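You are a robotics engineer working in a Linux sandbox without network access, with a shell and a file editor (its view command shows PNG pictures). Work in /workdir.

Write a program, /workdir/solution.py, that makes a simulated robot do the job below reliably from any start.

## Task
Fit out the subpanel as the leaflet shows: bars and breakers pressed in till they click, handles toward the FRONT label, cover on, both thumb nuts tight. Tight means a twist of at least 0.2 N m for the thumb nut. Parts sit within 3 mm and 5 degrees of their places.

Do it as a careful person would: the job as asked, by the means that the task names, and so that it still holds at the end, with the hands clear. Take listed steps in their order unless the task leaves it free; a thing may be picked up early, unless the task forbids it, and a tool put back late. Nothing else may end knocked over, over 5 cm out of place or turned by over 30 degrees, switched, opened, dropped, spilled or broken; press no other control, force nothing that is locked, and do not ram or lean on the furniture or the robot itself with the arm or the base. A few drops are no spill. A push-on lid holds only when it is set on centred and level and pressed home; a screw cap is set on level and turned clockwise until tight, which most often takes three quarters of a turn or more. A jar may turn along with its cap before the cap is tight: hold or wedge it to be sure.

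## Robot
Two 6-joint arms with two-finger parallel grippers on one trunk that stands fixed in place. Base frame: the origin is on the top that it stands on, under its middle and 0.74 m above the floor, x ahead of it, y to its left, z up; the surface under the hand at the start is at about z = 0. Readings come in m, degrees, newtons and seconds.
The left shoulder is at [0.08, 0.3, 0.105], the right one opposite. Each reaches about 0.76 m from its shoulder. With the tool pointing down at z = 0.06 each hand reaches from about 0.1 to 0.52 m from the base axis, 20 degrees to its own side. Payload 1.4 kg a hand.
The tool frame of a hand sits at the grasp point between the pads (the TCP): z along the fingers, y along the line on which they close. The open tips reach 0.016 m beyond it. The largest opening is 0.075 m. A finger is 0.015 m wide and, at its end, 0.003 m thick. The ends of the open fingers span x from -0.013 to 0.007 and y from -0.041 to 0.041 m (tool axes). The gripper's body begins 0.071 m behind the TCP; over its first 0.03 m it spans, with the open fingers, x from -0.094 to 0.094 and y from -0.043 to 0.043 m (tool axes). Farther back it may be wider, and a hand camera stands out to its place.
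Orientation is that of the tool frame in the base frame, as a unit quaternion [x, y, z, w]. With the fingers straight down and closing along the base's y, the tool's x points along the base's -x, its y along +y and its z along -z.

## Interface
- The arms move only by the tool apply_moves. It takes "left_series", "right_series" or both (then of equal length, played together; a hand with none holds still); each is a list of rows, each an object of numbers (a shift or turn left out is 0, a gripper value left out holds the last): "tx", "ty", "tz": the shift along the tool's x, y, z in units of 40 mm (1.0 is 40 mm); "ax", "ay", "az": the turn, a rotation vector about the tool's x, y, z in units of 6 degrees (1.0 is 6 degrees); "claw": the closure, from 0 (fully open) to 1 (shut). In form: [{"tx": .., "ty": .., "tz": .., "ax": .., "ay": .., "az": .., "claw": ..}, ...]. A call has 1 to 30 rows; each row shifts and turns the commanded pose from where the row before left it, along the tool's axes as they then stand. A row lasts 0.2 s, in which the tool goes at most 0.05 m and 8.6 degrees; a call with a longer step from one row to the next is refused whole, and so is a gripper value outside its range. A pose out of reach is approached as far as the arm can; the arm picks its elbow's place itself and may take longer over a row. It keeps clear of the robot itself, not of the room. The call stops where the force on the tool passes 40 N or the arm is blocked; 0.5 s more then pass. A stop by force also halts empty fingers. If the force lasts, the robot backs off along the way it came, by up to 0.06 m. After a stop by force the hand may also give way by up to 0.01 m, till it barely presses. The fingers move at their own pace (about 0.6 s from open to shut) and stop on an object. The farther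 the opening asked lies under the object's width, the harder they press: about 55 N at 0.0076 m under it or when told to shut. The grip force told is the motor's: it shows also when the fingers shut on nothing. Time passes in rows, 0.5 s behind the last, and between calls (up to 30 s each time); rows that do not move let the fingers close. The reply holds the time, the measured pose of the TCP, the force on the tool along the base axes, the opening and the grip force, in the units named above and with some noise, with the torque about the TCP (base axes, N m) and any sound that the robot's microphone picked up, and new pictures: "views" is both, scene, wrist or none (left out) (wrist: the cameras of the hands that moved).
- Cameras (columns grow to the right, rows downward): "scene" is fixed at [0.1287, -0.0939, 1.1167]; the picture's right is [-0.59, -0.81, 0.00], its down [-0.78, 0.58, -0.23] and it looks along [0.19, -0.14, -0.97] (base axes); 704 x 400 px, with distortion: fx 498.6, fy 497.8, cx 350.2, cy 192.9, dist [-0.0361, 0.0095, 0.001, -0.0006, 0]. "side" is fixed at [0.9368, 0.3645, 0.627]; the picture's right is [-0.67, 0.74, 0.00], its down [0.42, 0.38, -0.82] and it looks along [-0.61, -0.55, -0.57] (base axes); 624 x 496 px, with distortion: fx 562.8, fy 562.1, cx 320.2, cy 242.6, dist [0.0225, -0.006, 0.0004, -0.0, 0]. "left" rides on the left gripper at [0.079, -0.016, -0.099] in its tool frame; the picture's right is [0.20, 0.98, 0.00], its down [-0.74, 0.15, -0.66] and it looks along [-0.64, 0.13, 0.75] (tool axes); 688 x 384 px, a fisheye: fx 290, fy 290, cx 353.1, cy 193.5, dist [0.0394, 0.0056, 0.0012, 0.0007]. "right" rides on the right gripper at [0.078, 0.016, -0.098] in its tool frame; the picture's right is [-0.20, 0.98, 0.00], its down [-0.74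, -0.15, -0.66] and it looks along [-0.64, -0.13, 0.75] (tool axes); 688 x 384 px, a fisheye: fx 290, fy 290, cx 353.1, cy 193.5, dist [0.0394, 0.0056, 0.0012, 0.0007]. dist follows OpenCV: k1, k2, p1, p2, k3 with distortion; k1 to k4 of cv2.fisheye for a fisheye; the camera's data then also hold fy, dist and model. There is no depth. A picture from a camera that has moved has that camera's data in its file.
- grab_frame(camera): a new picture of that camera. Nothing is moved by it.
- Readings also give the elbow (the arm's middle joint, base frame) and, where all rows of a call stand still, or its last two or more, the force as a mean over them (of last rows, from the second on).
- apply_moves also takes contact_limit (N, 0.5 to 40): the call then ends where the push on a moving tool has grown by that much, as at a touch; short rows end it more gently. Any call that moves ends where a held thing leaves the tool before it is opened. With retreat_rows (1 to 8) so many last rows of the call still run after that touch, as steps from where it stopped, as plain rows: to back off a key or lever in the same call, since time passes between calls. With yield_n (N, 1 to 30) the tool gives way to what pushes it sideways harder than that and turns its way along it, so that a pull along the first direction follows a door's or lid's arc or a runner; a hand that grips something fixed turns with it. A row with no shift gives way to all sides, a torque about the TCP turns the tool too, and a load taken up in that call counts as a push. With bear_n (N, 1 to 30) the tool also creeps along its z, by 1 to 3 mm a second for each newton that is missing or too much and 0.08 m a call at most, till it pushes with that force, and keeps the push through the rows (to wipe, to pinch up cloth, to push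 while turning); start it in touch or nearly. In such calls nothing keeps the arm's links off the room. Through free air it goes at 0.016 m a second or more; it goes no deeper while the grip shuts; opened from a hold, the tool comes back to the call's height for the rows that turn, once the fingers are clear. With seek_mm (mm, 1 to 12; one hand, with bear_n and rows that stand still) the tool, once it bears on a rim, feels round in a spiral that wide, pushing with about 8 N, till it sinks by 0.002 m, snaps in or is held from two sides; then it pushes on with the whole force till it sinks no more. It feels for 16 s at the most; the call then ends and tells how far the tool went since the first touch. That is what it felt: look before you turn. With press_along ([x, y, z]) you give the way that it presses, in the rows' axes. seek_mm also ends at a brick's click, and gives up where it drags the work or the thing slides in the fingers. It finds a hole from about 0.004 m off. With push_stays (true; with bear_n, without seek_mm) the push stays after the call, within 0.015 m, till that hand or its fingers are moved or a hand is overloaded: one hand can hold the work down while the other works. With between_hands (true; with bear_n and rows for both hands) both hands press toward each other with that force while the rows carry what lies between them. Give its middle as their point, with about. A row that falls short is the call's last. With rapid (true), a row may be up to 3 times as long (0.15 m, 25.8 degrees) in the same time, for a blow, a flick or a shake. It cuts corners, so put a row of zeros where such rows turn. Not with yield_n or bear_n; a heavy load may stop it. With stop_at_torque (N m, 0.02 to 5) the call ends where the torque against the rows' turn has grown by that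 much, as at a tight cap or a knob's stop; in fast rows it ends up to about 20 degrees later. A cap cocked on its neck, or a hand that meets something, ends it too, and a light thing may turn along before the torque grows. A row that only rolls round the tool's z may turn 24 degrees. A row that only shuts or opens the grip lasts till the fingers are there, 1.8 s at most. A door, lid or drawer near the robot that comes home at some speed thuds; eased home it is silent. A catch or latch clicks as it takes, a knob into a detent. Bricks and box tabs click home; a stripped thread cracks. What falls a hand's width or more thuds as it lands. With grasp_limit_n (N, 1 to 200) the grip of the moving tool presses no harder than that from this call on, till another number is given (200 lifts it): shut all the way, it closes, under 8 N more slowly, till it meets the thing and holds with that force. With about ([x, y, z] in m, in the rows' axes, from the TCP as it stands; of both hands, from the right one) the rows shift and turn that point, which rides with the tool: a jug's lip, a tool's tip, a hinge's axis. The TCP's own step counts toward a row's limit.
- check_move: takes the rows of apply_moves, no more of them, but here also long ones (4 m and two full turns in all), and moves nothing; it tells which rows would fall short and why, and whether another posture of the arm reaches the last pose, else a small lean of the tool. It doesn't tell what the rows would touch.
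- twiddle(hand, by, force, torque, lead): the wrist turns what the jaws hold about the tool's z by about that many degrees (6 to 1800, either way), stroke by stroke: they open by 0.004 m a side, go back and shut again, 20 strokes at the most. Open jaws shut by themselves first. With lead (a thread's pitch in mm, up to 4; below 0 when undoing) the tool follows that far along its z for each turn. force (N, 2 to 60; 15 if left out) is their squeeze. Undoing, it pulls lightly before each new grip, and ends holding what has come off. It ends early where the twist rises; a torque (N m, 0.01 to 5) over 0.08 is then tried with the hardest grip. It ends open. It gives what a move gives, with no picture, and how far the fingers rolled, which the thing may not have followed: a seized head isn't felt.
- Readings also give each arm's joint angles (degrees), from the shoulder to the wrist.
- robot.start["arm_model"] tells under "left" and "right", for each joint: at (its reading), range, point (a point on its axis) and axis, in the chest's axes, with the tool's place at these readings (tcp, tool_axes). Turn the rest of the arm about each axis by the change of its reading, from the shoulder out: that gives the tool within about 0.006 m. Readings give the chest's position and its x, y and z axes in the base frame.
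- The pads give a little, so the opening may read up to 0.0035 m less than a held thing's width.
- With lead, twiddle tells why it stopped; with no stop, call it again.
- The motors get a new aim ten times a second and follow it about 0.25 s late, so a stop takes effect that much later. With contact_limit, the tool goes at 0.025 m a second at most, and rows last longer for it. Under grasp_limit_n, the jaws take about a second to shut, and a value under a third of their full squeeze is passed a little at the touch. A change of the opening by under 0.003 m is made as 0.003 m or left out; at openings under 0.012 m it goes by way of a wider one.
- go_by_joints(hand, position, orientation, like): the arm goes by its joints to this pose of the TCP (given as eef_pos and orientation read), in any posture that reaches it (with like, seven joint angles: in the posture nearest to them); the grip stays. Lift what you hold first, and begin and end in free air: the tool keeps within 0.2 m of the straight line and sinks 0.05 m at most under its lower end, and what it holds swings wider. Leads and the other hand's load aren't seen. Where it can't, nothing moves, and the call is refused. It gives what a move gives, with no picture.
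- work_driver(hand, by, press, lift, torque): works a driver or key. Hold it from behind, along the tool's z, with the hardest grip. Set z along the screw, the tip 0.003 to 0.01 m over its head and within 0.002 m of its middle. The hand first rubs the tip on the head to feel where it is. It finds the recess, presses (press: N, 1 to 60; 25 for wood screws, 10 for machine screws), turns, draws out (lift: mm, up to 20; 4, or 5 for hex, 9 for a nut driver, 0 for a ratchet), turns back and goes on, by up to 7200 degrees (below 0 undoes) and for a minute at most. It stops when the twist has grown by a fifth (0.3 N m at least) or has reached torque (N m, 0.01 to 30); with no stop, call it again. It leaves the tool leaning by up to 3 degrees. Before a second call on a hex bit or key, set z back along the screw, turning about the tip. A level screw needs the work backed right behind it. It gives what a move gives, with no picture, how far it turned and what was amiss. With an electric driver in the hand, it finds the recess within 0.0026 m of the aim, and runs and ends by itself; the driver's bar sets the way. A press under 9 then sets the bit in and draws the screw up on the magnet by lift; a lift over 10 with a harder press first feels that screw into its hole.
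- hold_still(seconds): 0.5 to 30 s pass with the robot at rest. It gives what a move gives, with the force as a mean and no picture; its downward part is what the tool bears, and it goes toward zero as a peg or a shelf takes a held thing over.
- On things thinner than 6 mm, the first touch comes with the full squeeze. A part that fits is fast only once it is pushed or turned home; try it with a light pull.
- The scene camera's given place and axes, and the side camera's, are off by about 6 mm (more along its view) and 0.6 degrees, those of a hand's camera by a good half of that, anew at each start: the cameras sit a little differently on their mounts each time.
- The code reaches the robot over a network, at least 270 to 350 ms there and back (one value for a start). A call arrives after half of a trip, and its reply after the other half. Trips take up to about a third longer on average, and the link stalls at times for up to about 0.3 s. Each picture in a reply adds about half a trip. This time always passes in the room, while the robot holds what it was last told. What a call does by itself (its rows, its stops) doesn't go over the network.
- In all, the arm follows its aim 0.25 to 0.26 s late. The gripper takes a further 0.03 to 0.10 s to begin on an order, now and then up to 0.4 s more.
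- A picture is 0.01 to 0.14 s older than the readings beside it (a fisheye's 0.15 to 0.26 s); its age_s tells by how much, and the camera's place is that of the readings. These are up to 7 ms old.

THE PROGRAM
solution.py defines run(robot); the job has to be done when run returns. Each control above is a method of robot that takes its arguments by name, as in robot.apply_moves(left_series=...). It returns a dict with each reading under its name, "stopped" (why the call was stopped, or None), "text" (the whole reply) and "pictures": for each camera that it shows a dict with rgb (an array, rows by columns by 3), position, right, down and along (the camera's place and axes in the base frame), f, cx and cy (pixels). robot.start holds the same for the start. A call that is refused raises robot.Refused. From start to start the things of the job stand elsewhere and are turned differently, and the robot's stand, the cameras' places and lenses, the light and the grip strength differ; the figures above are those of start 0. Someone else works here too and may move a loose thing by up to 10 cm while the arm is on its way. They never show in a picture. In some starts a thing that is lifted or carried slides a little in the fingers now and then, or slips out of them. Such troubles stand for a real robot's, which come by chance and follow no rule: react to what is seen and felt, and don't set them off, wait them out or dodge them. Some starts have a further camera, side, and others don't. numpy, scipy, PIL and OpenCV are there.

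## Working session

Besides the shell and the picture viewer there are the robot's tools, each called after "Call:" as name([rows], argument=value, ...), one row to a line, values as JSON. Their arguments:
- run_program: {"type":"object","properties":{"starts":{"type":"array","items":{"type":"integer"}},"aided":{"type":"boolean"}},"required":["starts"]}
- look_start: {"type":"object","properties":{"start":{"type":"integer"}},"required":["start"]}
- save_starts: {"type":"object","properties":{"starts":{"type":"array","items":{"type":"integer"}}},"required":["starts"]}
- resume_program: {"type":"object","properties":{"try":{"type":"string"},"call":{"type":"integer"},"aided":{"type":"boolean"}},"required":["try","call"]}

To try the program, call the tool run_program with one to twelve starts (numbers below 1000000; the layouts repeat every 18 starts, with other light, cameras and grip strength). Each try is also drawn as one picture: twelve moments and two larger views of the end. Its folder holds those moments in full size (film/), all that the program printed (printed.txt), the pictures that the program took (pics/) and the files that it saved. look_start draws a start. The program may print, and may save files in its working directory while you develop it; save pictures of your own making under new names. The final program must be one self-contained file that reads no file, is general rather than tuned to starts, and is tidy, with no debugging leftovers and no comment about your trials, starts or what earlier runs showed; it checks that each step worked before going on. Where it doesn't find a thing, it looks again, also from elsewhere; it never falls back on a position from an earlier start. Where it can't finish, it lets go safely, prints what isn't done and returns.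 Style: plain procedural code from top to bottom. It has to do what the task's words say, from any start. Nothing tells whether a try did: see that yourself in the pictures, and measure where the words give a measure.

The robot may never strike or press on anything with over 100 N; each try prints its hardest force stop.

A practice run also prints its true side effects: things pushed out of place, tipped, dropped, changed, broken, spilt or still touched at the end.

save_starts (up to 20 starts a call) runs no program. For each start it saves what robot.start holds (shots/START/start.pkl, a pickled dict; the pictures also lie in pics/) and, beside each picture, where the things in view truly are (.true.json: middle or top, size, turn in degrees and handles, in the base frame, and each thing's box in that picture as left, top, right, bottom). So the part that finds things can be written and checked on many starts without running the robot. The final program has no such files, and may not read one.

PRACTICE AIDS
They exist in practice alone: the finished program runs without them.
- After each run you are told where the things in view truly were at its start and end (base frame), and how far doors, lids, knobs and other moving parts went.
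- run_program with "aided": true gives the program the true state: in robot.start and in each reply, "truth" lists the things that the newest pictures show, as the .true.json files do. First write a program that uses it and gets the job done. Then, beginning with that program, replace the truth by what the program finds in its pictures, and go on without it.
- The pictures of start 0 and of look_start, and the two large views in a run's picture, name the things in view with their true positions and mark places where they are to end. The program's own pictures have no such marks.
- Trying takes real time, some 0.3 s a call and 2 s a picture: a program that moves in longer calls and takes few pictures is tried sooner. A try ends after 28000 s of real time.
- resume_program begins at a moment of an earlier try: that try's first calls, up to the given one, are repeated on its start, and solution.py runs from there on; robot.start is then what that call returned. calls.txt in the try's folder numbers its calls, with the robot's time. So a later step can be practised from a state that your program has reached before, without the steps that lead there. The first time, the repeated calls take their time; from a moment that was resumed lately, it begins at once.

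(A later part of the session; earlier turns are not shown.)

```bash
cd /workdir && cat src/65_finding.py src/90_main.py
```

```text
# ---------------------------------------------------------------- finding things

POLE = np.array([-0.02, 0.0])


def stances_for(kind):
    """The poses in which a thing can rest on the table, the usual ones first."""
    turns = [np.eye(4)]
    if kind in PAINT:
        turns += [spin(Y, 90), spin(Y, -90), spin(X, 90), spin(X, -90)]
    elif kind in BARS:
        turns += [spin(X, 90), spin(X, 180), spin(Y, 90), spin(Y, -90)]
    elif kind == "nut":
        turns += [spin(X, 180), spin(X, 90)]
    corners = [transform(turn, SHAPES[kind]["points"]) for turn in turns]
    return [shift(*-(c.max(0) + c.min(0))[:2] / 2, -c[:, Z].min()) @ turn for turn, c in zip(turns, corners)]


def levelled(pose, stance):
    """The pose flat on the table, in this stance, that is nearest to a pose."""
    level = pose @ inv(stance)
    return shift(*level[:2, 3]) @ spin(Z, np.degrees(np.arctan2(level[1, 0], level[0, 0]))) @ stance


def is_round(kind, pose):
    """Whether a thing that rests so looks the same however it is turned on the table."""
    return kind == "nut" and abs(pose[Z, Z]) > 0.7


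STANCES = {kind: stances_for(kind) for kind in SHAPES}


def misfit(seen, colour):
    """From 0 to 1: how unlike a colour, in light or shade, are the colours seen (relative to the table's)."""
    wanted = np.asarray(colour, np.float32) / np.float32(TABLE)
    light, wanted_light = seen.mean(-1, keepdims=True), wanted.mean(-1, keepdims=True)
    tint, wanted_tint = (seen - light) / (light + 0.15), (wanted - wanted_light) / (wanted_light + 0.15)
    share = (tint * wanted_tint).sum(-1, keepdims=True) / ((wanted_tint ** 2).sum(-1, keepdims=True) + 1e-6)
    off_tint = norm(tint - np.clip(share, 0.55, 1.3) * wanted_tint, axis=-1)
    lighter = np.log((light + 0.1) / (wanted_light + 0.1))
    off_light = np.maximum(-lighter - 0.65, (lighter - 0.25) * (wanted_light < 0.5))[..., 0]
    return np.clip(np.maximum((off_tint - 0.08) / 0.22, off_light / 0.3), 0, 1)


def robot_spheres(camera):
    """Centres, in the camera's frame, and radii of spheres that cover the robot, save the camera's own hand."""
    spheres = [(*POLE, 0.02, 0.065)]
    for hand, arm in arms.items():
        chain = [link[:3, 3] for link in arm["parent"]["pose"] @ np.array(links(hand, arm["joints"]))]
        spheres += [(x, 0.3 * SIDE[hand] + y, 0, 0.035) for x in (0.025, 0.06) for y in np.linspace(-0.09, 0.09, 7)]
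        joints = [chain[0] * (1, 1, 0), *chain[1:5]][:4 if camera["parent"] is arm else 5]
        spheres += [(*p, 0.06) for a, b in zip(joints, joints[1:]) for p in np.linspace(a, b, 7)]
        if camera["parent"] is not arm:
            spheres += [(*p, 0.025) for p in transform(where(arm), hand_points(hand, arm["width"])[::2])]
    spheres = np.array(spheres)
    centres = transform(inv(where(camera)), spheres[:, :3])
    outside = norm(centres, axis=1) > 1.2 * spheres[:, 3]
    return centres[outside], spheres[outside, 3]


def compare(picture, camera, without=()):
    """Set a picture against what is known: for each pixel, its colour and how far that is unexplained."""
    height, width = picture["rgb"].shape[:2]
    pixels = np.stack(np.meshgrid(np.arange(width), np.arange(height)), -1).reshape(-1, 2).astype(float)
    rays, scene, eye = sight_lines(picture, pixels), scenery(camera, without), where(camera)
    depth, body, _, colour, _ = cast(scene, rays)
    places = transform(eye, rays * depth[:, None])
    shown = in_picture(picture, pixels, 1) & (np.abs(places[:, :2] - (0.4, 0)) < (0.5, 0.85)).all(1) & (body != 0) & (body != 1)
    for sphere in zip(*robot_spheres(camera)):
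        shown &= ~passes_near(rays, sphere[0][None], sphere[1])[:, 0]
    colours = cv2.GaussianBlur(picture["rgb"].astype(np.float32), (0, 0), 0.7).reshape(-1, 3)
    bare = colours[shown & (body < 0) & (np.abs(places[:, :2] - (0.3, 0)) < (0.25, 0.4)).all(1)]
    bare = bare if len(bare) > 500 else colours
    low, high = np.quantile(bare.sum(1), (0.5, 0.85))
    seen = colours / np.median(bare[(bare.sum(1) >= low) & (bare.sum(1) <= high)], 0)
    odd = misfit(seen, colour * np.where(body < 0, 1.15, 1)[:, None]) * shown
    return {"picture": picture, "camera": camera, "scene": scene, "eye": eye, "size": (height, width), "pixels": pixels,
            "rays": rays, "depth": depth, "body": body, "places": places, "shown": shown, "seen": seen, "odd": odd,
            "grain": max(1.5, 0.0035 * picture["f"] / eye[Z, 3]), "merits": {}}


def top_view(shape, stance):
    """Some points of a shape that show from above, their colours, and a ring round it at its foot and top."""
    corners = transform(stance, shape["points"])
    spots = np.random.default_rng(0).uniform(corners.min(0), corners.max(0), (1500, 3))
    eye = shift(z=3.0) @ DOWN
    rays = transform(inv(eye), spots)
    rays /= norm(rays, axis=1, keepdims=True)
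    coarse = {"shape": assemble([s for s in shape["solids"] if s["radius"] > 0.006])}
    depth, body, _, colour, _ = cast({"table": inv(eye), "bodies": [(coarse, inv(eye) @ stance)]}, rays)
    chosen = []
    for paint in np.unique(colour[body == 0], axis=0):
        alike = np.flatnonzero((body == 0) & (colour == paint).all(1))
        chosen += list(alike[:round(np.sqrt(len(alike)) * 0.8)])
    points = transform(eye, rays[chosen] * depth[chosen, None])
    border = np.array([(x, y) for x in (-1, -0.5, 0, 0.5, 1) for y in (-1, -0.5, 0, 0.5, 1) if 0.5 < abs(x * y) + max(abs(x), abs(y)) < 2])
    border = border[np.abs(border).max(1) == 1] * (corners.max(0)[:2] + 0.006)
    rings = [np.c_[border, np.full(len(border), z)] for z in (0, np.median(points[:, Z]))]
    return np.concatenate([points, *rings]), colour[chosen]


def pixel_numbers(view, points):
    """Where points of the base frame fall in a view's arrays; the corner pixel stands for all outside."""
    pixels = np.rint(project(view["picture"], transform(inv(view["eye"]), points))).astype(int)
    return np.where(in_picture(view["picture"], pixels, 1), pixels @ (1, view["size"][1]), 0)


def free_of_solids(view, margin):
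    """Which pixels lie more than a margin from every known thing and from every patch of plainly odd colour."""
    taken = ((view["body"] >= 0) | (view["odd"] > 0.9) | ~view["shown"]).reshape(view["size"]).astype(np.uint8)
    taken = cv2.morphologyEx(taken, cv2.MORPH_OPEN, np.ones((int(2 * view["grain"]) | 1,) * 2))
    return cv2.dilate(taken, np.ones((int(2 * margin) | 1,) * 2)) == 0


def busy(view):
    """From 0 to 1 for each pixel on the open table: how much fine detail it has."""
    light, grain = view["seen"].mean(1).reshape(view["size"]).astype(np.float32), view["grain"]
    soft = cv2.GaussianBlur(light, (0, 0), grain)
    detail = cv2.GaussianBlur(np.abs(light - soft) / (soft + 0.1), (0, 0), grain / 2)
    return (np.clip(detail / 0.06, 0, 1) * free_of_solids(view, 2 * grain)).ravel()


def silvery(view):
    """From 0 to 1 for each pixel on the open table: how clearly it is in a narrow streak that is bluer than around."""
    colours, grain = 150 * view["seen"].reshape(*view["size"], 3).astype(np.float32), view["grain"]
    blue = cv2.GaussianBlur(blueness(colours), (0, 0), grain / 3) * free_of_solids(view, 3)
    blue -= cv2.morphologyEx(blue, cv2.MORPH_OPEN, np.ones((int(7 * grain) | 1,) * 2))
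    return (np.clip((blue - 0.01) / 0.03, 0, 1) * free_of_solids(view, 3)).ravel()


def merit(view, colour):
    """For each pixel, how much speaks for a new surface of this colour there."""
    colour = tuple(colour)
    if colour not in view["merits"]:
        news = 0.2 * busy(view) + 0.9 * silvery(view) if colour == SILVER else view["odd"]
        view["merits"][colour] = (news - 1.6 * misfit(view["seen"], colour)) * view["shown"]
    return view["merits"][colour]


def rough_scores(view, guess, poses):
    """How well the colours seen suit a guess's top view at each of these poses: 1 at best."""
    points, colours = guess["top"]
    numbers = pixel_numbers(view, transform(poses, points).reshape(-1, 3)).reshape(len(poses), -1).T
    inside = sum(merit(view, colour)[row] for colour, row in zip(colours, numbers))
    around = np.maximum(merit(view, guess["main colour"])[numbers[len(colours):]], 0).reshape(2, -1, len(poses))
    return inside / len(guess["telling"]) - 0.8 * around.min(0).mean(0)


def guesses_for(view, kind, shape, stance, places):
    """The places and turns at which a thing in this stance might lie, judged by colour alone."""
    points, colours = top_view(shape, stance)
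    telling = np.flatnonzero((misfit(colours / TABLE, TABLE) > 0.5) | (kind == "silver") & (colours == SILVER).all(1))
    anchor = telling[norm(points[telling, :2], axis=1).argmin()]
    guess = {"kind": kind, "shape": shape, "stance": stance, "top": (points, colours), "telling": telling,
             "main colour": np.median(colours[telling], 0)}
    anchors = np.c_[places, np.full(len(places), points[anchor, Z])]
    places = places[merit(view, colours[anchor])[pixel_numbers(view, anchors)] > 0.4]
    if not len(places):
        return []
    count = 1 if is_round(kind, stance) else 72 if shape["radius"] > 0.1 else 36
    turns = spin(Z, np.arange(count) * 360 / count) @ shift(*-points[anchor, :2])
    scores = np.array([rough_scores(view, guess, shift(*places.T) @ turn) for turn in turns])
    guesses = []
    for quarter in np.array_split(np.arange(count), min(count, 4)):
        best, turn = scores[quarter].max(0), quarter[scores[quarter].argmax(0)]
        for _ in range(14):
            i = best.argmax()
            if best[i] > 0.25:
                guesses.append({**guess, "pose": shift(*places[i]) @ turns[turn[i]], "score": best[i]})
                best[norm(places - places[i], axis=1) < 0.02] = 0
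    return guesses


def cover_up(view, shape, pose):
    """The pixels at which a shape with this pose in the camera would show, with its depth and colour there."""
    near = np.flatnonzero(passes_near(view["rays"], transform(pose, shape["middle"])[None], shape["radius"])[:, 0])
    depth, body, part, colour, normal = cast({**view["scene"], "bodies": [({"shape": shape}, pose)]}, view["rays"][near])
    colour[shape["radii"][part] * view["picture"]["f"] < 3 * depth] = shape["solids"][0]["colour"]
    colour[(colour == SILVER).all(1) & (normal @ view["scene"]["table"][:3, Z] < 0.7)] = TABLE
    shows = (body == 0) & (depth < view["depth"][near]) & view["shown"][near]
    return near[shows], depth[shows], colour[shows], shows.sum() / max((body == 0).sum(), 1)


def try_guess(view, guess):
    """Fit a guess's edges, then reckon how much of the picture it explains. None if too little of it shows."""
    pose = guess["pose"] @ guess["stance"]
    turn = 0.01 if is_round(guess["kind"], pose) else 3 if guess["shape"]["radius"] > 0.1 else 6
    prior = on_table(pose, 3.5, turn) + spread(1.5, 1.5, 1.5, 0.7, 0.7, 0.7)
    fit = fit_pose(view["picture"], view["scene"], guess, inv(view["eye"]) @ pose, prior)
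    if not fit:
        return None
    pixels, depth, colour, share = cover_up(view, guess["shape"], fit["pose"])
    if share < 0.65:
        return None
    wrong = misfit(view["seen"][pixels], colour)
    gains, telling = view["odd"][pixels] - wrong, misfit(colour / TABLE, TABLE)
    if guess["kind"] == "silver":
        telling = (colour == SILVER).all(1)
        gains = telling * (1.6 * np.maximum(merit(view, SILVER)[pixels], 0) - 0.6)
    return {**guess, **fit, "pixels": pixels, "depth": depth, "wrong": wrong, "gain": gains.sum(), "telling": telling.sum()}


def is_convincing(view, found):
    """Whether a find fits well enough, the better the odder its stance, and stands clear of the known things."""
    shape, pose = found["shape"], levelled(view["eye"] @ found["pose"], found["stance"])
    needed = {"enclosure": 0.42, "cover": 0.55, "silver": 0.45}.get(found["kind"], 0.66) + 0.12 * (likelihood(found) == 0)
    needed += 0.05 * sum(kind == found["kind"] and norm(place - pose[:2, 3]) < 0.03 for kind, place in room["refuted"])
    if found["kind"] in ("enclosure", "cover"):
        coloured = found["wrong"].mean() < 0.35
    else:
        coloured = found["gain"] > 0.4 * found["telling"]
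    core = 0.7 * shape["points"] + 0.3 * shape["middle"]
    under = map_things()[cells(transform(pose, core))]
    return found["support"] > needed and coloured and np.mean(under > 0.004) < 0.25


def identify(view, kind, pose):
    """Breakers differ only on top: the colour, and the turn from this pose in the camera, that suit the picture best."""
    options = [(kind, 0)] + [(other, turn) for other in PAINT for turn in (0, 180)
                             if kind in PAINT and (other == "green") == (kind == "green")]
    gains = []
    for other, turn in options:
        pixels, _, colour, _ = cover_up(view, SHAPES[other], pose @ spin(Z, turn))
        gains.append((view["odd"][pixels] - misfit(view["seen"][pixels], colour)).sum())
    gains[0] += 5 + 0.002 * len(pixels)
    return options[np.argmax(gains)]


def adopt(view, found):
    """Add a find to the known things, set flat on the table, and mark its pixels as explained."""
    kind, turn = identify(view, found["kind"], found["pose"])
    pose = levelled(view["eye"] @ found["pose"], found["stance"]) @ spin(Z, turn)
    thing = next((t for t in things if t["kind"] == kind and t["lost"] and not t["seated"]), None)
    if thing is None:
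        thing = new_frame(None, pose, MODEL_ERROR, kind=kind, shape=SHAPES[kind], lost=True, seated=False, failures=[])
        things.append(thing)
    reset_frame(thing, None, pose, on_table(pose, 8, 0.01 if is_round(kind, pose) else 3))
    for other in things:
        other["lost"] &= other is not thing and not (other["parent"] is thing and other["seated"])
    room["ground"].append(pose[:2, 3])
    sight(view["picture"], view["camera"], thing)
    view["scene"] = scenery(view["camera"])
    for key, values in (("odd", found["wrong"]), ("depth", found["depth"]), ("body", len(things) + 1)):
        view[key][found["pixels"]] = values
    view["merits"] = {}
    return thing


def loose_parts():
    return [t for t in things if not t["lost"] and not t["seated"] and t["kind"] != "enclosure"]


def missing_kinds():
    """A kind for each thing of the job whose place is not known."""
    kinds = [seat["kind"] for seat in seats if not seat["part"]] + ["enclosure"] * (not enclosure())
    for part in loose_parts():
        if part["kind"] in kinds:
            kinds.remove(part["kind"])
    return kinds


def enclosure():
    return next((t for t in things if t["kind"] == "enclosure" and not t["lost"]), None)


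def places_around(middle, reach, step):
    spans = [np.arange(m - r, m + r, step) for m, r in zip(middle, np.broadcast_to(reach, 2))]
    return np.stack(np.meshgrid(*spans), -1).reshape(-1, 2)


def likelihood(guess):
    """Parts mostly stand upright, sometimes lie on a side, and only seldom rest otherwise."""
    x, y, z = np.round(guess["stance"][Z, :3])
    on_side = x if guess["kind"] in PAINT else y * (guess["kind"] in BARS)
    return 1.0 if z > 0 else 0.5 * abs(on_side)


def may_rest(kind, stance):
    """Whether a stance is worth looking for: the odd ones once a part was lost, a bar on end only if it was left so."""
    lost = [where(thing) for thing in things if thing["lost"] and thing["kind"] == kind]
    if kind in BARS and abs(stance[Z, X]) > 0.9:
        return any(pose[Z, :3] @ stance[Z, :3] > 0.9 for pose in lost)
    return bool(lost) or len(room["in vain"]) > 20 or likelihood({"kind": kind, "stance": stance}) > 0


def all_guesses(view, kinds, places):
    return [guess for kind in sorted(set(kinds)) for stance in STANCES[kind] if may_rest(kind, stance)
            for guess in guesses_for(view, kind, SHAPES[kind], stance, places)]


def promise(guess):
    return guess["score"] + 0.5 * likelihood(guess)


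def find(view, kinds, places):
    """Look among these places for missing things of these kinds, the plainest first."""
    guesses = all_guesses(view, set(kinds) & set(missing_kinds()), places)
    for _ in range(20):
        guesses = sorted((g for g in guesses if g["kind"] in missing_kinds() and g["score"] > 0.25), key=promise, reverse=True)
        if not guesses:
            return
        reach = 0.4 * guesses[0]["shape"]["radius"] + 0.006
        near = [g for g in guesses if norm(g["pose"][:2, 3] - guesses[0]["pose"][:2, 3]) < reach]
        rivals = [g for k, g in enumerate(near) if sum(other["stance"] is g["stance"] for other in near[:k]) < 2][:8]
        guesses = [g for g in guesses if not any(g is rival for rival in rivals)]
        finds = [found for found in (try_guess(view, rival) for rival in rivals) if found]
        size = max([len(found["pixels"]) for found in finds], default=1)
        best = max(finds, key=lambda f: f["gain"] / size + f["support"] + 0.2 * likelihood(f), default=None)
        if best and is_convincing(view, best):
            adopt(view, best)
            for guess in guesses:
                guess["score"] = rough_scores(view, guess, guess["pose"][None])[0]
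# ---------------------------------------------------------------- the job

PATIENCE = 14  # moves in a row that may pass without a part getting into its seat


def next_plan():
    """A plan for a part that is due or, if no hand can get at one, for a part that stands in the way; or None."""
    due = [part for part in loose_parts() if is_due(part)]
    others = [part for part in loose_parts() if not is_due(part) and part["kind"] != "cover"]
    near = [part for part in others if any(apart(where(part), where(d))[0] < 0.11 for d in due)]
    return choose_plan(due) or choose_plan(near)


def deliver(robot, arm):
    """Take the held part to its seat, or set it down so that it is easier to fetch for that."""
    goal = choose_goal(arm)
    if not goal["seat"]:
        set_down(robot, arm, goal["pose"])
        return
    tries = len(goal["seat"]["failures"])
    goal["aside"] = shift(*circle(0.001 * (tries > 1), 7)[3 * tries % 7])  # in case the camera keeps erring one way
    goal["seat"]["failures"].append((arm["hand"], grasp_in_use(arm)["number"]))
    if goal["seat"]["kind"] == "nut":
        start_nut(robot, arm, goal)
        tighten(robot, arm, goal["seat"])
    else:
        fit_in(robot, arm, goal)


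def advance(robot):
    """Do the next thing that the job needs."""
    if not room["surveyed"] or not enclosure():
        survey(robot)
    if not enclosure():
        raise Setback("the enclosure is not found")
    loose_nuts = [seat for seat in seats if seat["part"] and not seat["done"]]
    if loose_nuts:
        tighten(robot, return_to_nut(robot, loose_nuts[0]), loose_nuts[0])
        return
    if not any(arm["holds"] for arm in arms.values()):
        plan = next_plan()
        if plan is None:
            for part in loose_parts():
                part["lost"] = is_due(part)
            room["surveyed"] = False
            raise Setback("no part that is due is found within reach")
        pick(robot, plan)
    deliver(robot, next(arm for arm in arms.values() if arm["holds"]))


def draw_back(robot):
    """Get the hands clear of whatever they were working on."""
    for arm in arms.values():
        if not is_parked(arm):
            move(robot, arm, arm["joints"], load=UNLOADED)
            if not arm["holds"]:
                send(robot, arm, [], claw=claw_for(arm["width"] + 0.012), still=2, grasp_limit_n=FULL_GRIP)
            lift(robot, arm, max(0.02, 0.13 - where(arm)[Z, 3]))
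            if arm["holds"]:
                look(robot, arm, [arm["holds"]])


def attempt(robot, action, *arguments):
    """Carry out an action and tell whether it went through."""
    try:
        action(robot, *arguments)
    except (Setback, robot.Refused) as trouble:
        print("Setback:", trouble)
        return False
    return True


def work(robot):
    idle = 0
    while idle < PATIENCE and not all(seat["done"] for seat in seats):
        done = sum(seat["done"] for seat in seats)
        if not attempt(robot, advance):
            attempt(robot, draw_back)
        idle = 0 if sum(seat["done"] for seat in seats) > done else idle + 1


def run(robot):
    set_up(robot.start)
    seats[:] = list_seats()
    room["fixed"] = np.full(MAP_SIZE, UNSEEN_HEIGHT, np.float32)
    for hand, arm in arms.items():
        sight(robot.start["pictures"][hand], cameras[hand], arm)
    work(robot)
    for arm in arms.values():
        if arm["holds"]:
            attempt(robot, set_down, arm, arm["holds"]["taken from"])
        attempt(robot, park, arm)
    undone = [seat["kind"] for seat in seats if not seat["done"]]
    print("Not done: " + ", ".join(undone) if undone else "The subpanel is fitted out.")
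```

```bash
cd /workdir && cat src/80_handling.py
```

```text
# ---------------------------------------------------------------- picking up and setting down

FULL_GRIP = 200


def refute(thing):
    """Give up a thing that is not as it seemed, and be slower to believe in its like at that place."""
    room["refuted"].append((thing["kind"], where(thing)[:2, 3]))
    lose(thing)


def confirm(robot, arm, wanted):
    """Look, and make sure that these things are where they are thought to be."""
    for _ in range(2):
        picture, fits = look(robot, arm, wanted)
        strays = [thing for thing, fit in zip(wanted, fits) if not (fit and fit["good"])]
        if not strays:
            return picture
    if not is_held(strays[0]) and not strays[0]["seated"]:
        refute(strays[0])
    raise Setback(f"the {strays[0]['kind']} part is not seen where it should be")


def settle_on(robot, arm, goal):
    """Go down the last stretch to a pose. If the arm comes to rest off it, go down again and allow for that."""
    aim = goal
    for attempt in range(3):
        glide(robot, arm, aim, 0.006, load=UNLOADED)
        miss = (where(arm) - goal)[:3, 3]
        if norm(miss) > 0.012:
            break
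        if norm(miss / (0.0035, 0.0035, 0.0035 if miss[Z] < 0 else 0.002)) < 1 + attempt / 2:
            return
        aim = shift(*-0.8 * miss) @ aim
        if norm(miss[:2]) > 0.0025 or miss[Z] < 0:
            hover(robot, arm, aim, 0.012)
    raise Setback("the fingers did not get round the part")


def close_on(robot, arm, part, grasp):
    """Shut the fingers on a part, which centres it between them, and check by their opening that they have it."""
    send(robot, arm, [], claw=1.0, still=2, grasp_limit_n=FULL_GRIP)
    if not -0.005 < arm["width"] - grasp["width"] < 0.004:
        refute(part)
        raise Setback(f"the fingers did not close on the {part['kind']} part as they should")
    twist = to_twist(inv(where(arm) @ PINCH) @ where(part) @ grasp["pose"] @ PINCH)
    pose = PINCH @ from_twist(twist * (1, 0, 1, not is_thin(grasp), 1, 0)) @ inv(grasp["pose"] @ PINCH)
    part["taken from"] = where(part)
    reset_frame(part, arm, pose, about_tcp(pose, 1.5, 0.4, 1.5, 1.5 + abs(np.degrees(twist[3])) / 3, 2, 0.4))
    arm.update(holds=part, grasp=grasp, latched=False)


def open_up(robot, arm, gap, parent=None):
    """Let go; the part then rests on the table, or in its parent."""
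    part, arm["holds"] = arm["holds"], None
    reset_frame(part, parent, inv(where(parent)) @ where(part), spread(1.5, 1.5, 1.5, 1.5, 1.5, 1.5))
    send(robot, arm, [], claw=claw_for(arm["width"] + gap), still=2, grasp_limit_n=FULL_GRIP)


def recognise(picture, camera, part):
    """Make sure, from close by, of a breaker's colour and of the way its handle points."""
    kind, turn = identify(compare(picture, camera, [part]), part["kind"], relative(part, camera)[0])
    if (kind, turn) != (part["kind"], 0):
        pose = where(part) @ spin(Z, turn)
        part.update(kind=kind, shape=SHAPES[kind])
        reset_frame(part, None, pose, on_table(pose, 3, 3))
        raise Setback("a breaker is not of the colour, or not the way round, that it seemed")


def pick(robot, plan):
    """Fetch a part as planned, looking at it from above, from near by and in the fingers."""
    arm, part, grasp = plan["arm"], plan["part"], plan["grasp"]
    part["failures"].append((arm["hand"], grasp["number"]))
    take_turn(robot, arm)
    goal = where(part) @ plan["approach"]
    clear = -headroom(widen(height_map(), 0.012), goal[None], hand_points(arm["hand"], grasp["opening"]))[0] + 0.012
    travel(robot, arm, goal, max(clear, 0.045), claw=claw_for(grasp["opening"]), grasp_limit_n=FULL_GRIP)
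    picture = confirm(robot, arm, [part])
    if part["kind"] in PAINT:
        recognise(picture, cameras[arm["hand"]], part)
    top_side = where(part)[:3, Z] * (1, 1, 0)  # a part that lies is come at from here, clear of its shoulders
    top_side -= goal[:3, Y] * (top_side @ goal[:3, Y])
    for rise in (0.04, 0.018, 0.018, 0.018)[int(clear < 0.06):]:
        hover(robot, arm, shift(*0.01 * top_side) @ where(part) @ plan["approach"], rise)
        confirm(robot, arm, [part])
        if rise < 0.02 and norm((where(arm) - where(part) @ plan["approach"])[:2, 3] - 0.01 * top_side[:2]) < 0.005:
            break
    settle_on(robot, arm, where(part) @ plan["approach"])
    close_on(robot, arm, part, grasp)
    lift(robot, arm, 0.03)
    look(robot, arm, [part])
    part["failures"].clear()


def hover(robot, arm, goal, rise):
    """Move the tool straight to so much above a pose."""
    joints = raised(arm, goal, rise)
    if joints is None:
        raise Setback("a pose is out of reach")
    move(robot, arm, joints, 0.012)


def rest_on_table(part):
    """Take it that a part which was let go has settled into the stance nearest to its pose."""
    pose = where(part)
    stance = max(STANCES[part["kind"]], key=lambda s: s[Z, :3] @ pose[Z, :3])
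    pose = levelled(pose, stance)
    reset_frame(part, None, pose, on_table(pose, 2, 0.01 if is_round(part["kind"], pose) else 3))


def set_down(robot, arm, pose):
    """Set the held part on the table in this pose and check that it stays so."""
    part = arm["holds"]
    room["shunned"].append(pose[:2, 3])
    travel(robot, arm, pose @ inv(part["pose"]), 0.025)
    look(robot, arm, [part])
    glide(robot, arm, shift(z=0.006) @ pose @ inv(part["pose"]), 0.008)
    glide(robot, arm, pose @ inv(part["pose"]), 0.004, load=2.5 * DOWNWARD)
    move(robot, arm, arm["joints"], load=UNLOADED)
    open_up(robot, arm, 0.018)
    rest_on_table(part)
    lift(robot, arm, 0.04)
    room["shunned"].pop()
    confirm(robot, arm, [part])


# ---------------------------------------------------------------- fitting the parts in

def tool_for(arm, pose):
    """The tool's pose, or poses, that give the held part this pose in the enclosure."""
    return where(enclosure()) @ pose @ inv(arm["holds"]["pose"])


def offset_from(part, pose):
    """The twist from a pose in the enclosure to a part, in the enclosure's axes."""
    at = shift(*pose[:3, 3])
    return to_twist(inv(where(enclosure()) @ at) @ where(part) @ inv(pose) @ at)


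def line_up(robot, arm, pose, rises, tolerance):
    """Bring the held part down over a pose in the enclosure, looking at both at each of these heights."""
    part = arm["holds"]
    travel(robot, arm, tool_for(arm, pose), rises[0])
    confirm(robot, arm, [part, enclosure()])
    for higher, rise in zip(rises, rises[1:]):
        for attempt in range(4):
            if attempt:
                glide(robot, arm, tool_for(arm, shift(z=min(higher, rise + 0.012)) @ pose), 0.008)
            goal = tool_for(arm, shift(z=rise) @ pose)
            stopped = glide(robot, arm, goal, 0.005, contact_limit=22)["stopped"]
            if stopped or (where(arm) - goal)[Z, 3] > 0.007 or apart(where(arm), goal)[0] > 0.015:
                raise Setback(f"something is in the way of the {part['kind']} part")
            confirm(robot, arm, [part, enclosure()])
            miss = offset_from(part, shift(z=rise) @ pose)
            if norm(miss[:2]) + part["shape"]["radius"] * abs(miss[5]) / 2 < tolerance * (1 + attempt / 3):
                break


def bear_on(robot, arm, poses, force, point=(0, 0, 0), step=0.005):
    """Take the held part through poses in the enclosure while a point of it pushes with a force along its axes."""
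    poses = np.reshape(poses, (-1, 4, 4))
    tools, base = tool_for(arm, poses), where(enclosure())
    force = np.tile(base[:3, :3] @ force, (len(poses), 1))
    levers = transform(base @ poses, [point])[:, 0] - tools[:, :3, 3]
    return move(robot, arm, joints_for(arm, tools), step, load=np.c_[force, np.cross(levers, force)], still=1)


def press_home(robot, arm, tool, forces):
    """Push down at a pose of the tool, harder and harder, till a click is heard."""
    for force in forces:
        if arm["latched"] or move(robot, arm, joints_for(arm, tool), 0.006, load=force * DOWNWARD, still=1)["stopped"]:
            break
    move(robot, arm, joints_for(arm, tool), 0.008, load=3 * DOWNWARD)


def fit_breaker(robot, arm, goal):
    """Set a breaker on its blade, then press on its shoulders: fingers that still held it could lever it off again."""
    part, pose = arm["holds"], goal["pose"]
    line_up(robot, arm, goal["aside"] @ pose, (0.075, 0.06, 0.02), 0.0014)
    glide(robot, arm, tool_for(arm, goal["aside"] @ pose), 0.004, load=UNLOADED)
    for force in (4, 9, 14):
        bear_on(robot, arm, pose, (0, 0, -force))
        if offset_from(part, pose)[Z] < 0.0025:
            break
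    else:
        raise Setback(f"the {part['kind']} breaker does not go onto its blade")
    bear_on(robot, arm, pose, (0, 0, -1))
    flip = 180 * (part["pose"][Y, Y] < 0)
    open_up(robot, arm, 0.008, enclosure())
    tool = where(enclosure()) @ pose @ shift(z=0.04 + FINGERTIP) @ spin(Z, flip) @ DOWN
    glide(robot, arm, tool, 0.004, load=UNLOADED)
    press_home(robot, arm, tool, (14, 22, 29, 36, 42, 48))


def fit_bar(robot, arm, goal):
    """The pockets leave no play, so one corner goes in first, is slid against their walls, and the rest follows."""
    pitch, roll, corner = BAR_PITCH, BAR_ROLL, transform(goal["turn"], BAR_CORNER * goal["corner"])
    line_up(robot, arm, tipped(goal, pitch, roll, (0.0035, 0.003, 0)), (0.04, 0.02, 0.009), 0.0015)
    glide(robot, arm, tool_for(arm, tipped(goal, pitch, roll, (0.0035, 0.003, 0.0015))), 0.004, load=UNLOADED)
    stages = [([tipped(goal, pitch, roll, (0, 0.003, 0.002))], (4, 0, 1), corner),
              ([tipped(goal, pitch, roll, (0, 0.001, 0.001))], (2, 3.5, 3), corner),
              ([tipped(goal, pitch * k / 3, roll, (0, 0.001, 0.001)) for k in (2, 1, 0)], (3, 2.5, 3), corner / 2),
              ([tipped(goal, 0, roll * k / 3) for k in (3, 2, 1, 0)], (1, 1.5, 6), (0, 0, 0))]
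    for poses, force, point in stages:
        bear_on(robot, arm, poses, force * (goal["corner"] - (0, 0, 1)), point)
    press_home(robot, arm, tool_for(arm, goal["pose"]), (10, 16, 24))
    if not arm["latched"]:
        raise Setback(f"the {arm['holds']['kind']} bar did not click in")
    open_up(robot, arm, 0.009, enclosure())


def fit_cover(robot, arm, goal):
    """Lower the cover over the studs and the breakers' noses, rocking it a little so that it doesn't jam."""
    part, pose = arm["holds"], goal["aside"] @ goal["pose"]
    line_up(robot, arm, pose, (0.05, 0.036, 0.02), 0.001)
    glide(robot, arm, tool_for(arm, shift(z=0.008) @ pose), 0.004, load=UNLOADED)
    rocking = [shift(z=0.004) @ pose @ spin(X, a) @ spin(Y, b / 2) @ spin(Z, (a + b) / 3) for a, b in circle(2, 6)]
    bear_on(robot, arm, [*rocking, *rocking, goal["pose"]], (0, 0, -3))
    if offset_from(part, goal["pose"])[Z] > 0.006:
        raise Setback("the cover does not go over its studs")
    move(robot, arm, arm["joints"], load=UNLOADED)
    open_up(robot, arm, 0.013, enclosure())
    reset_frame(part, enclosure(), goal["pose"], spread(1, 1, 1, 0.5, 0.3, 0.3))


def joined(shape, part, pose):
    """A shape with a part built into it."""
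    return assemble(shape["solids"] + [solid(1000 * transform(pose, s["points"]), s["colour"]) for s in part["solids"]])


def fit_in(robot, arm, goal):
    """Put the held part into its seat, let go, and look whether it sits there."""
    part, seat, pose = arm["holds"], goal["seat"], goal["pose"]
    {"cover": fit_cover, "brass": fit_bar, "silver": fit_bar}.get(seat["kind"], fit_breaker)(robot, arm, goal)
    lift(robot, arm, 0.04)
    look(robot, arm, [part, enclosure()])
    miss = offset_from(part, pose)
    astray = max(norm(miss[:3]) / 0.003, part["shape"]["radius"] * norm(miss[3:]) / 0.004) > 1
    if astray if seat["kind"] == "cover" else not arm["latched"]:
        raise Setback(f"the {part['kind']} part does not sit in its place")
    SHAPES["enclosure"] = joined(SHAPES["enclosure"], part["shape"], pose)
    seat.update(part=part, done=True)
    part["seated"] = True
    if seat["kind"] != "cover":
        enclosure()["shape"] = SHAPES["enclosure"]
        things[:] = [thing for thing in things if thing is not part]


# ---------------------------------------------------------------- the thumb nuts

NUT_GRASP = GRASPS["nut"][0]
NUT_PERCH = 0.0065  # how high over its seat a nut rests before its thread has taken


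def around_stud(arm, seat, start, end):
    """Joint readings that roll the fingers round a nut, clockwise from above, between two angles of the last joint."""
    axis = where(enclosure()) @ shift(*seat["pose"][:2, 3], seat["part"]["pose"][Z, 3])
    joints = joints_for(arm, axis @ spin(Z, np.arange(360.0, -360, -4)) @ NUT_GRASP["pose"])
    within = room_in_joints(joints) > 1
    if not within.any():
        raise Setback("a nut is out of reach")
    first = np.where(within, np.abs(joints[:, 5] - start), np.inf)[:90].argmin()
    return joints[first:first + max(np.argmax((joints[first:, 5] > end) | ~within[first:]), 1)]


def start_nut(robot, arm, goal):
    """Set the held nut on its stud, give it a first turn, and try with a light pull that it has taken."""
    nut, seat, pose = arm["holds"], goal["seat"], goal["aside"] @ goal["pose"]
    perched = shift(z=NUT_PERCH) @ pose
    line_up(robot, arm, pose, (0.045, 0.028, 0.016), 0.001)
    glide(robot, arm, tool_for(arm, shift(z=-0.001) @ perched), 0.004, load=UNLOADED)
    bear_on(robot, arm, perched, (0, 0, -4))
    bear_on(robot, arm, perched @ spin(Z, -np.arange(0.0, 121, 5)), (0, 0, -5), step=0.03)
    bear_on(robot, arm, shift(z=0.004) @ perched @ spin(Z, -120), (0, 0, 3))
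    miss = offset_from(nut, goal["pose"])
    if miss[Z] > NUT_PERCH + 0.003:
        raise Setback("the nut did not take on its stud")
    move(robot, arm, arm["joints"], load=UNLOADED)
    open_up(robot, arm, 0.012, enclosure())
    reset_frame(nut, enclosure(), seat["pose"] @ shift(z=miss[Z]), spread(0.3, 0.3, 1, 0.3, 0.3, 0.01))
    nut["seated"], seat["part"] = True, nut


def return_to_nut(robot, seat):
    """Bring the open fingers of the better placed arm round a nut that is on its stud. Returns that arm."""
    nut = seat["part"]
    arm = min(arms.values(), key=lambda a: abs(norm(where(nut)[:2, 3] - shoulder(a["hand"])[:2]) - 0.27))
    take_turn(robot, arm)
    for rise in (0.04, 0.018):
        goal = tool_at(arm, around_stud(arm, seat, 0, 0)[0])
        travel(robot, arm, goal, rise, claw=claw_for(0.04), grasp_limit_n=FULL_GRIP)
        confirm(robot, arm, [nut, enclosure()])
    settle_on(robot, arm, tool_at(arm, around_stud(arm, seat, 0, 0)[0]))
    return arm


def twist_tight(robot, arm, stroke):
    """Go through a stroke in small steps, and tell whether the twist has grown to well over what counts as tight."""
    twists = [0.0]
    for joints in stroke:
        reply = move(robot, arm, joints, 0.01, load=2 * DOWNWARD, still=2)
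        twists.append(reply[arm["hand"] + "_wrist_torque"][Z])
        if min(twists[-2:]) > 0.42 or min(twists[-5:]) > 0.3:
            return True
    return False


def tighten(robot, arm, seat):
    """Run a nut down its stud with a light grip, stroke by stroke; once it resists, twist it on with a hard one."""
    nut, resists = seat["part"], False
    for _ in range(30):
        move(robot, arm, around_stud(arm, seat, -100, arm["joints"][5])[::-1], 0.03)
        loosen(nut, spread(0.1, 0.1, 0.8, 0.1, 0.1, 0.01))
        confirm(robot, arm, [nut])
        stroke = around_stud(arm, seat, -100, 90)
        send(robot, arm, [], claw=1.0, still=1, grasp_limit_n=FULL_GRIP if resists else 12)
        if resists:
            seat["done"] = twist_tight(robot, arm, stroke[1:13]) and offset_from(nut, seat["pose"])[Z] < 0.002
            resists = False
        else:
            resists = bool(move(robot, arm, stroke, 0.03, load=2 * DOWNWARD, stop_at_torque=0.12)["stopped"])
        if resists or seat["done"]:
            move(robot, arm, arm["joints"], load=UNLOADED)
        send(robot, arm, [], claw=claw_for(0.037), still=2, grasp_limit_n=FULL_GRIP)
        if seat["done"]:
            lift(robot, arm, 0.03)
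            return
    raise Setback("a nut does not get tight")
```

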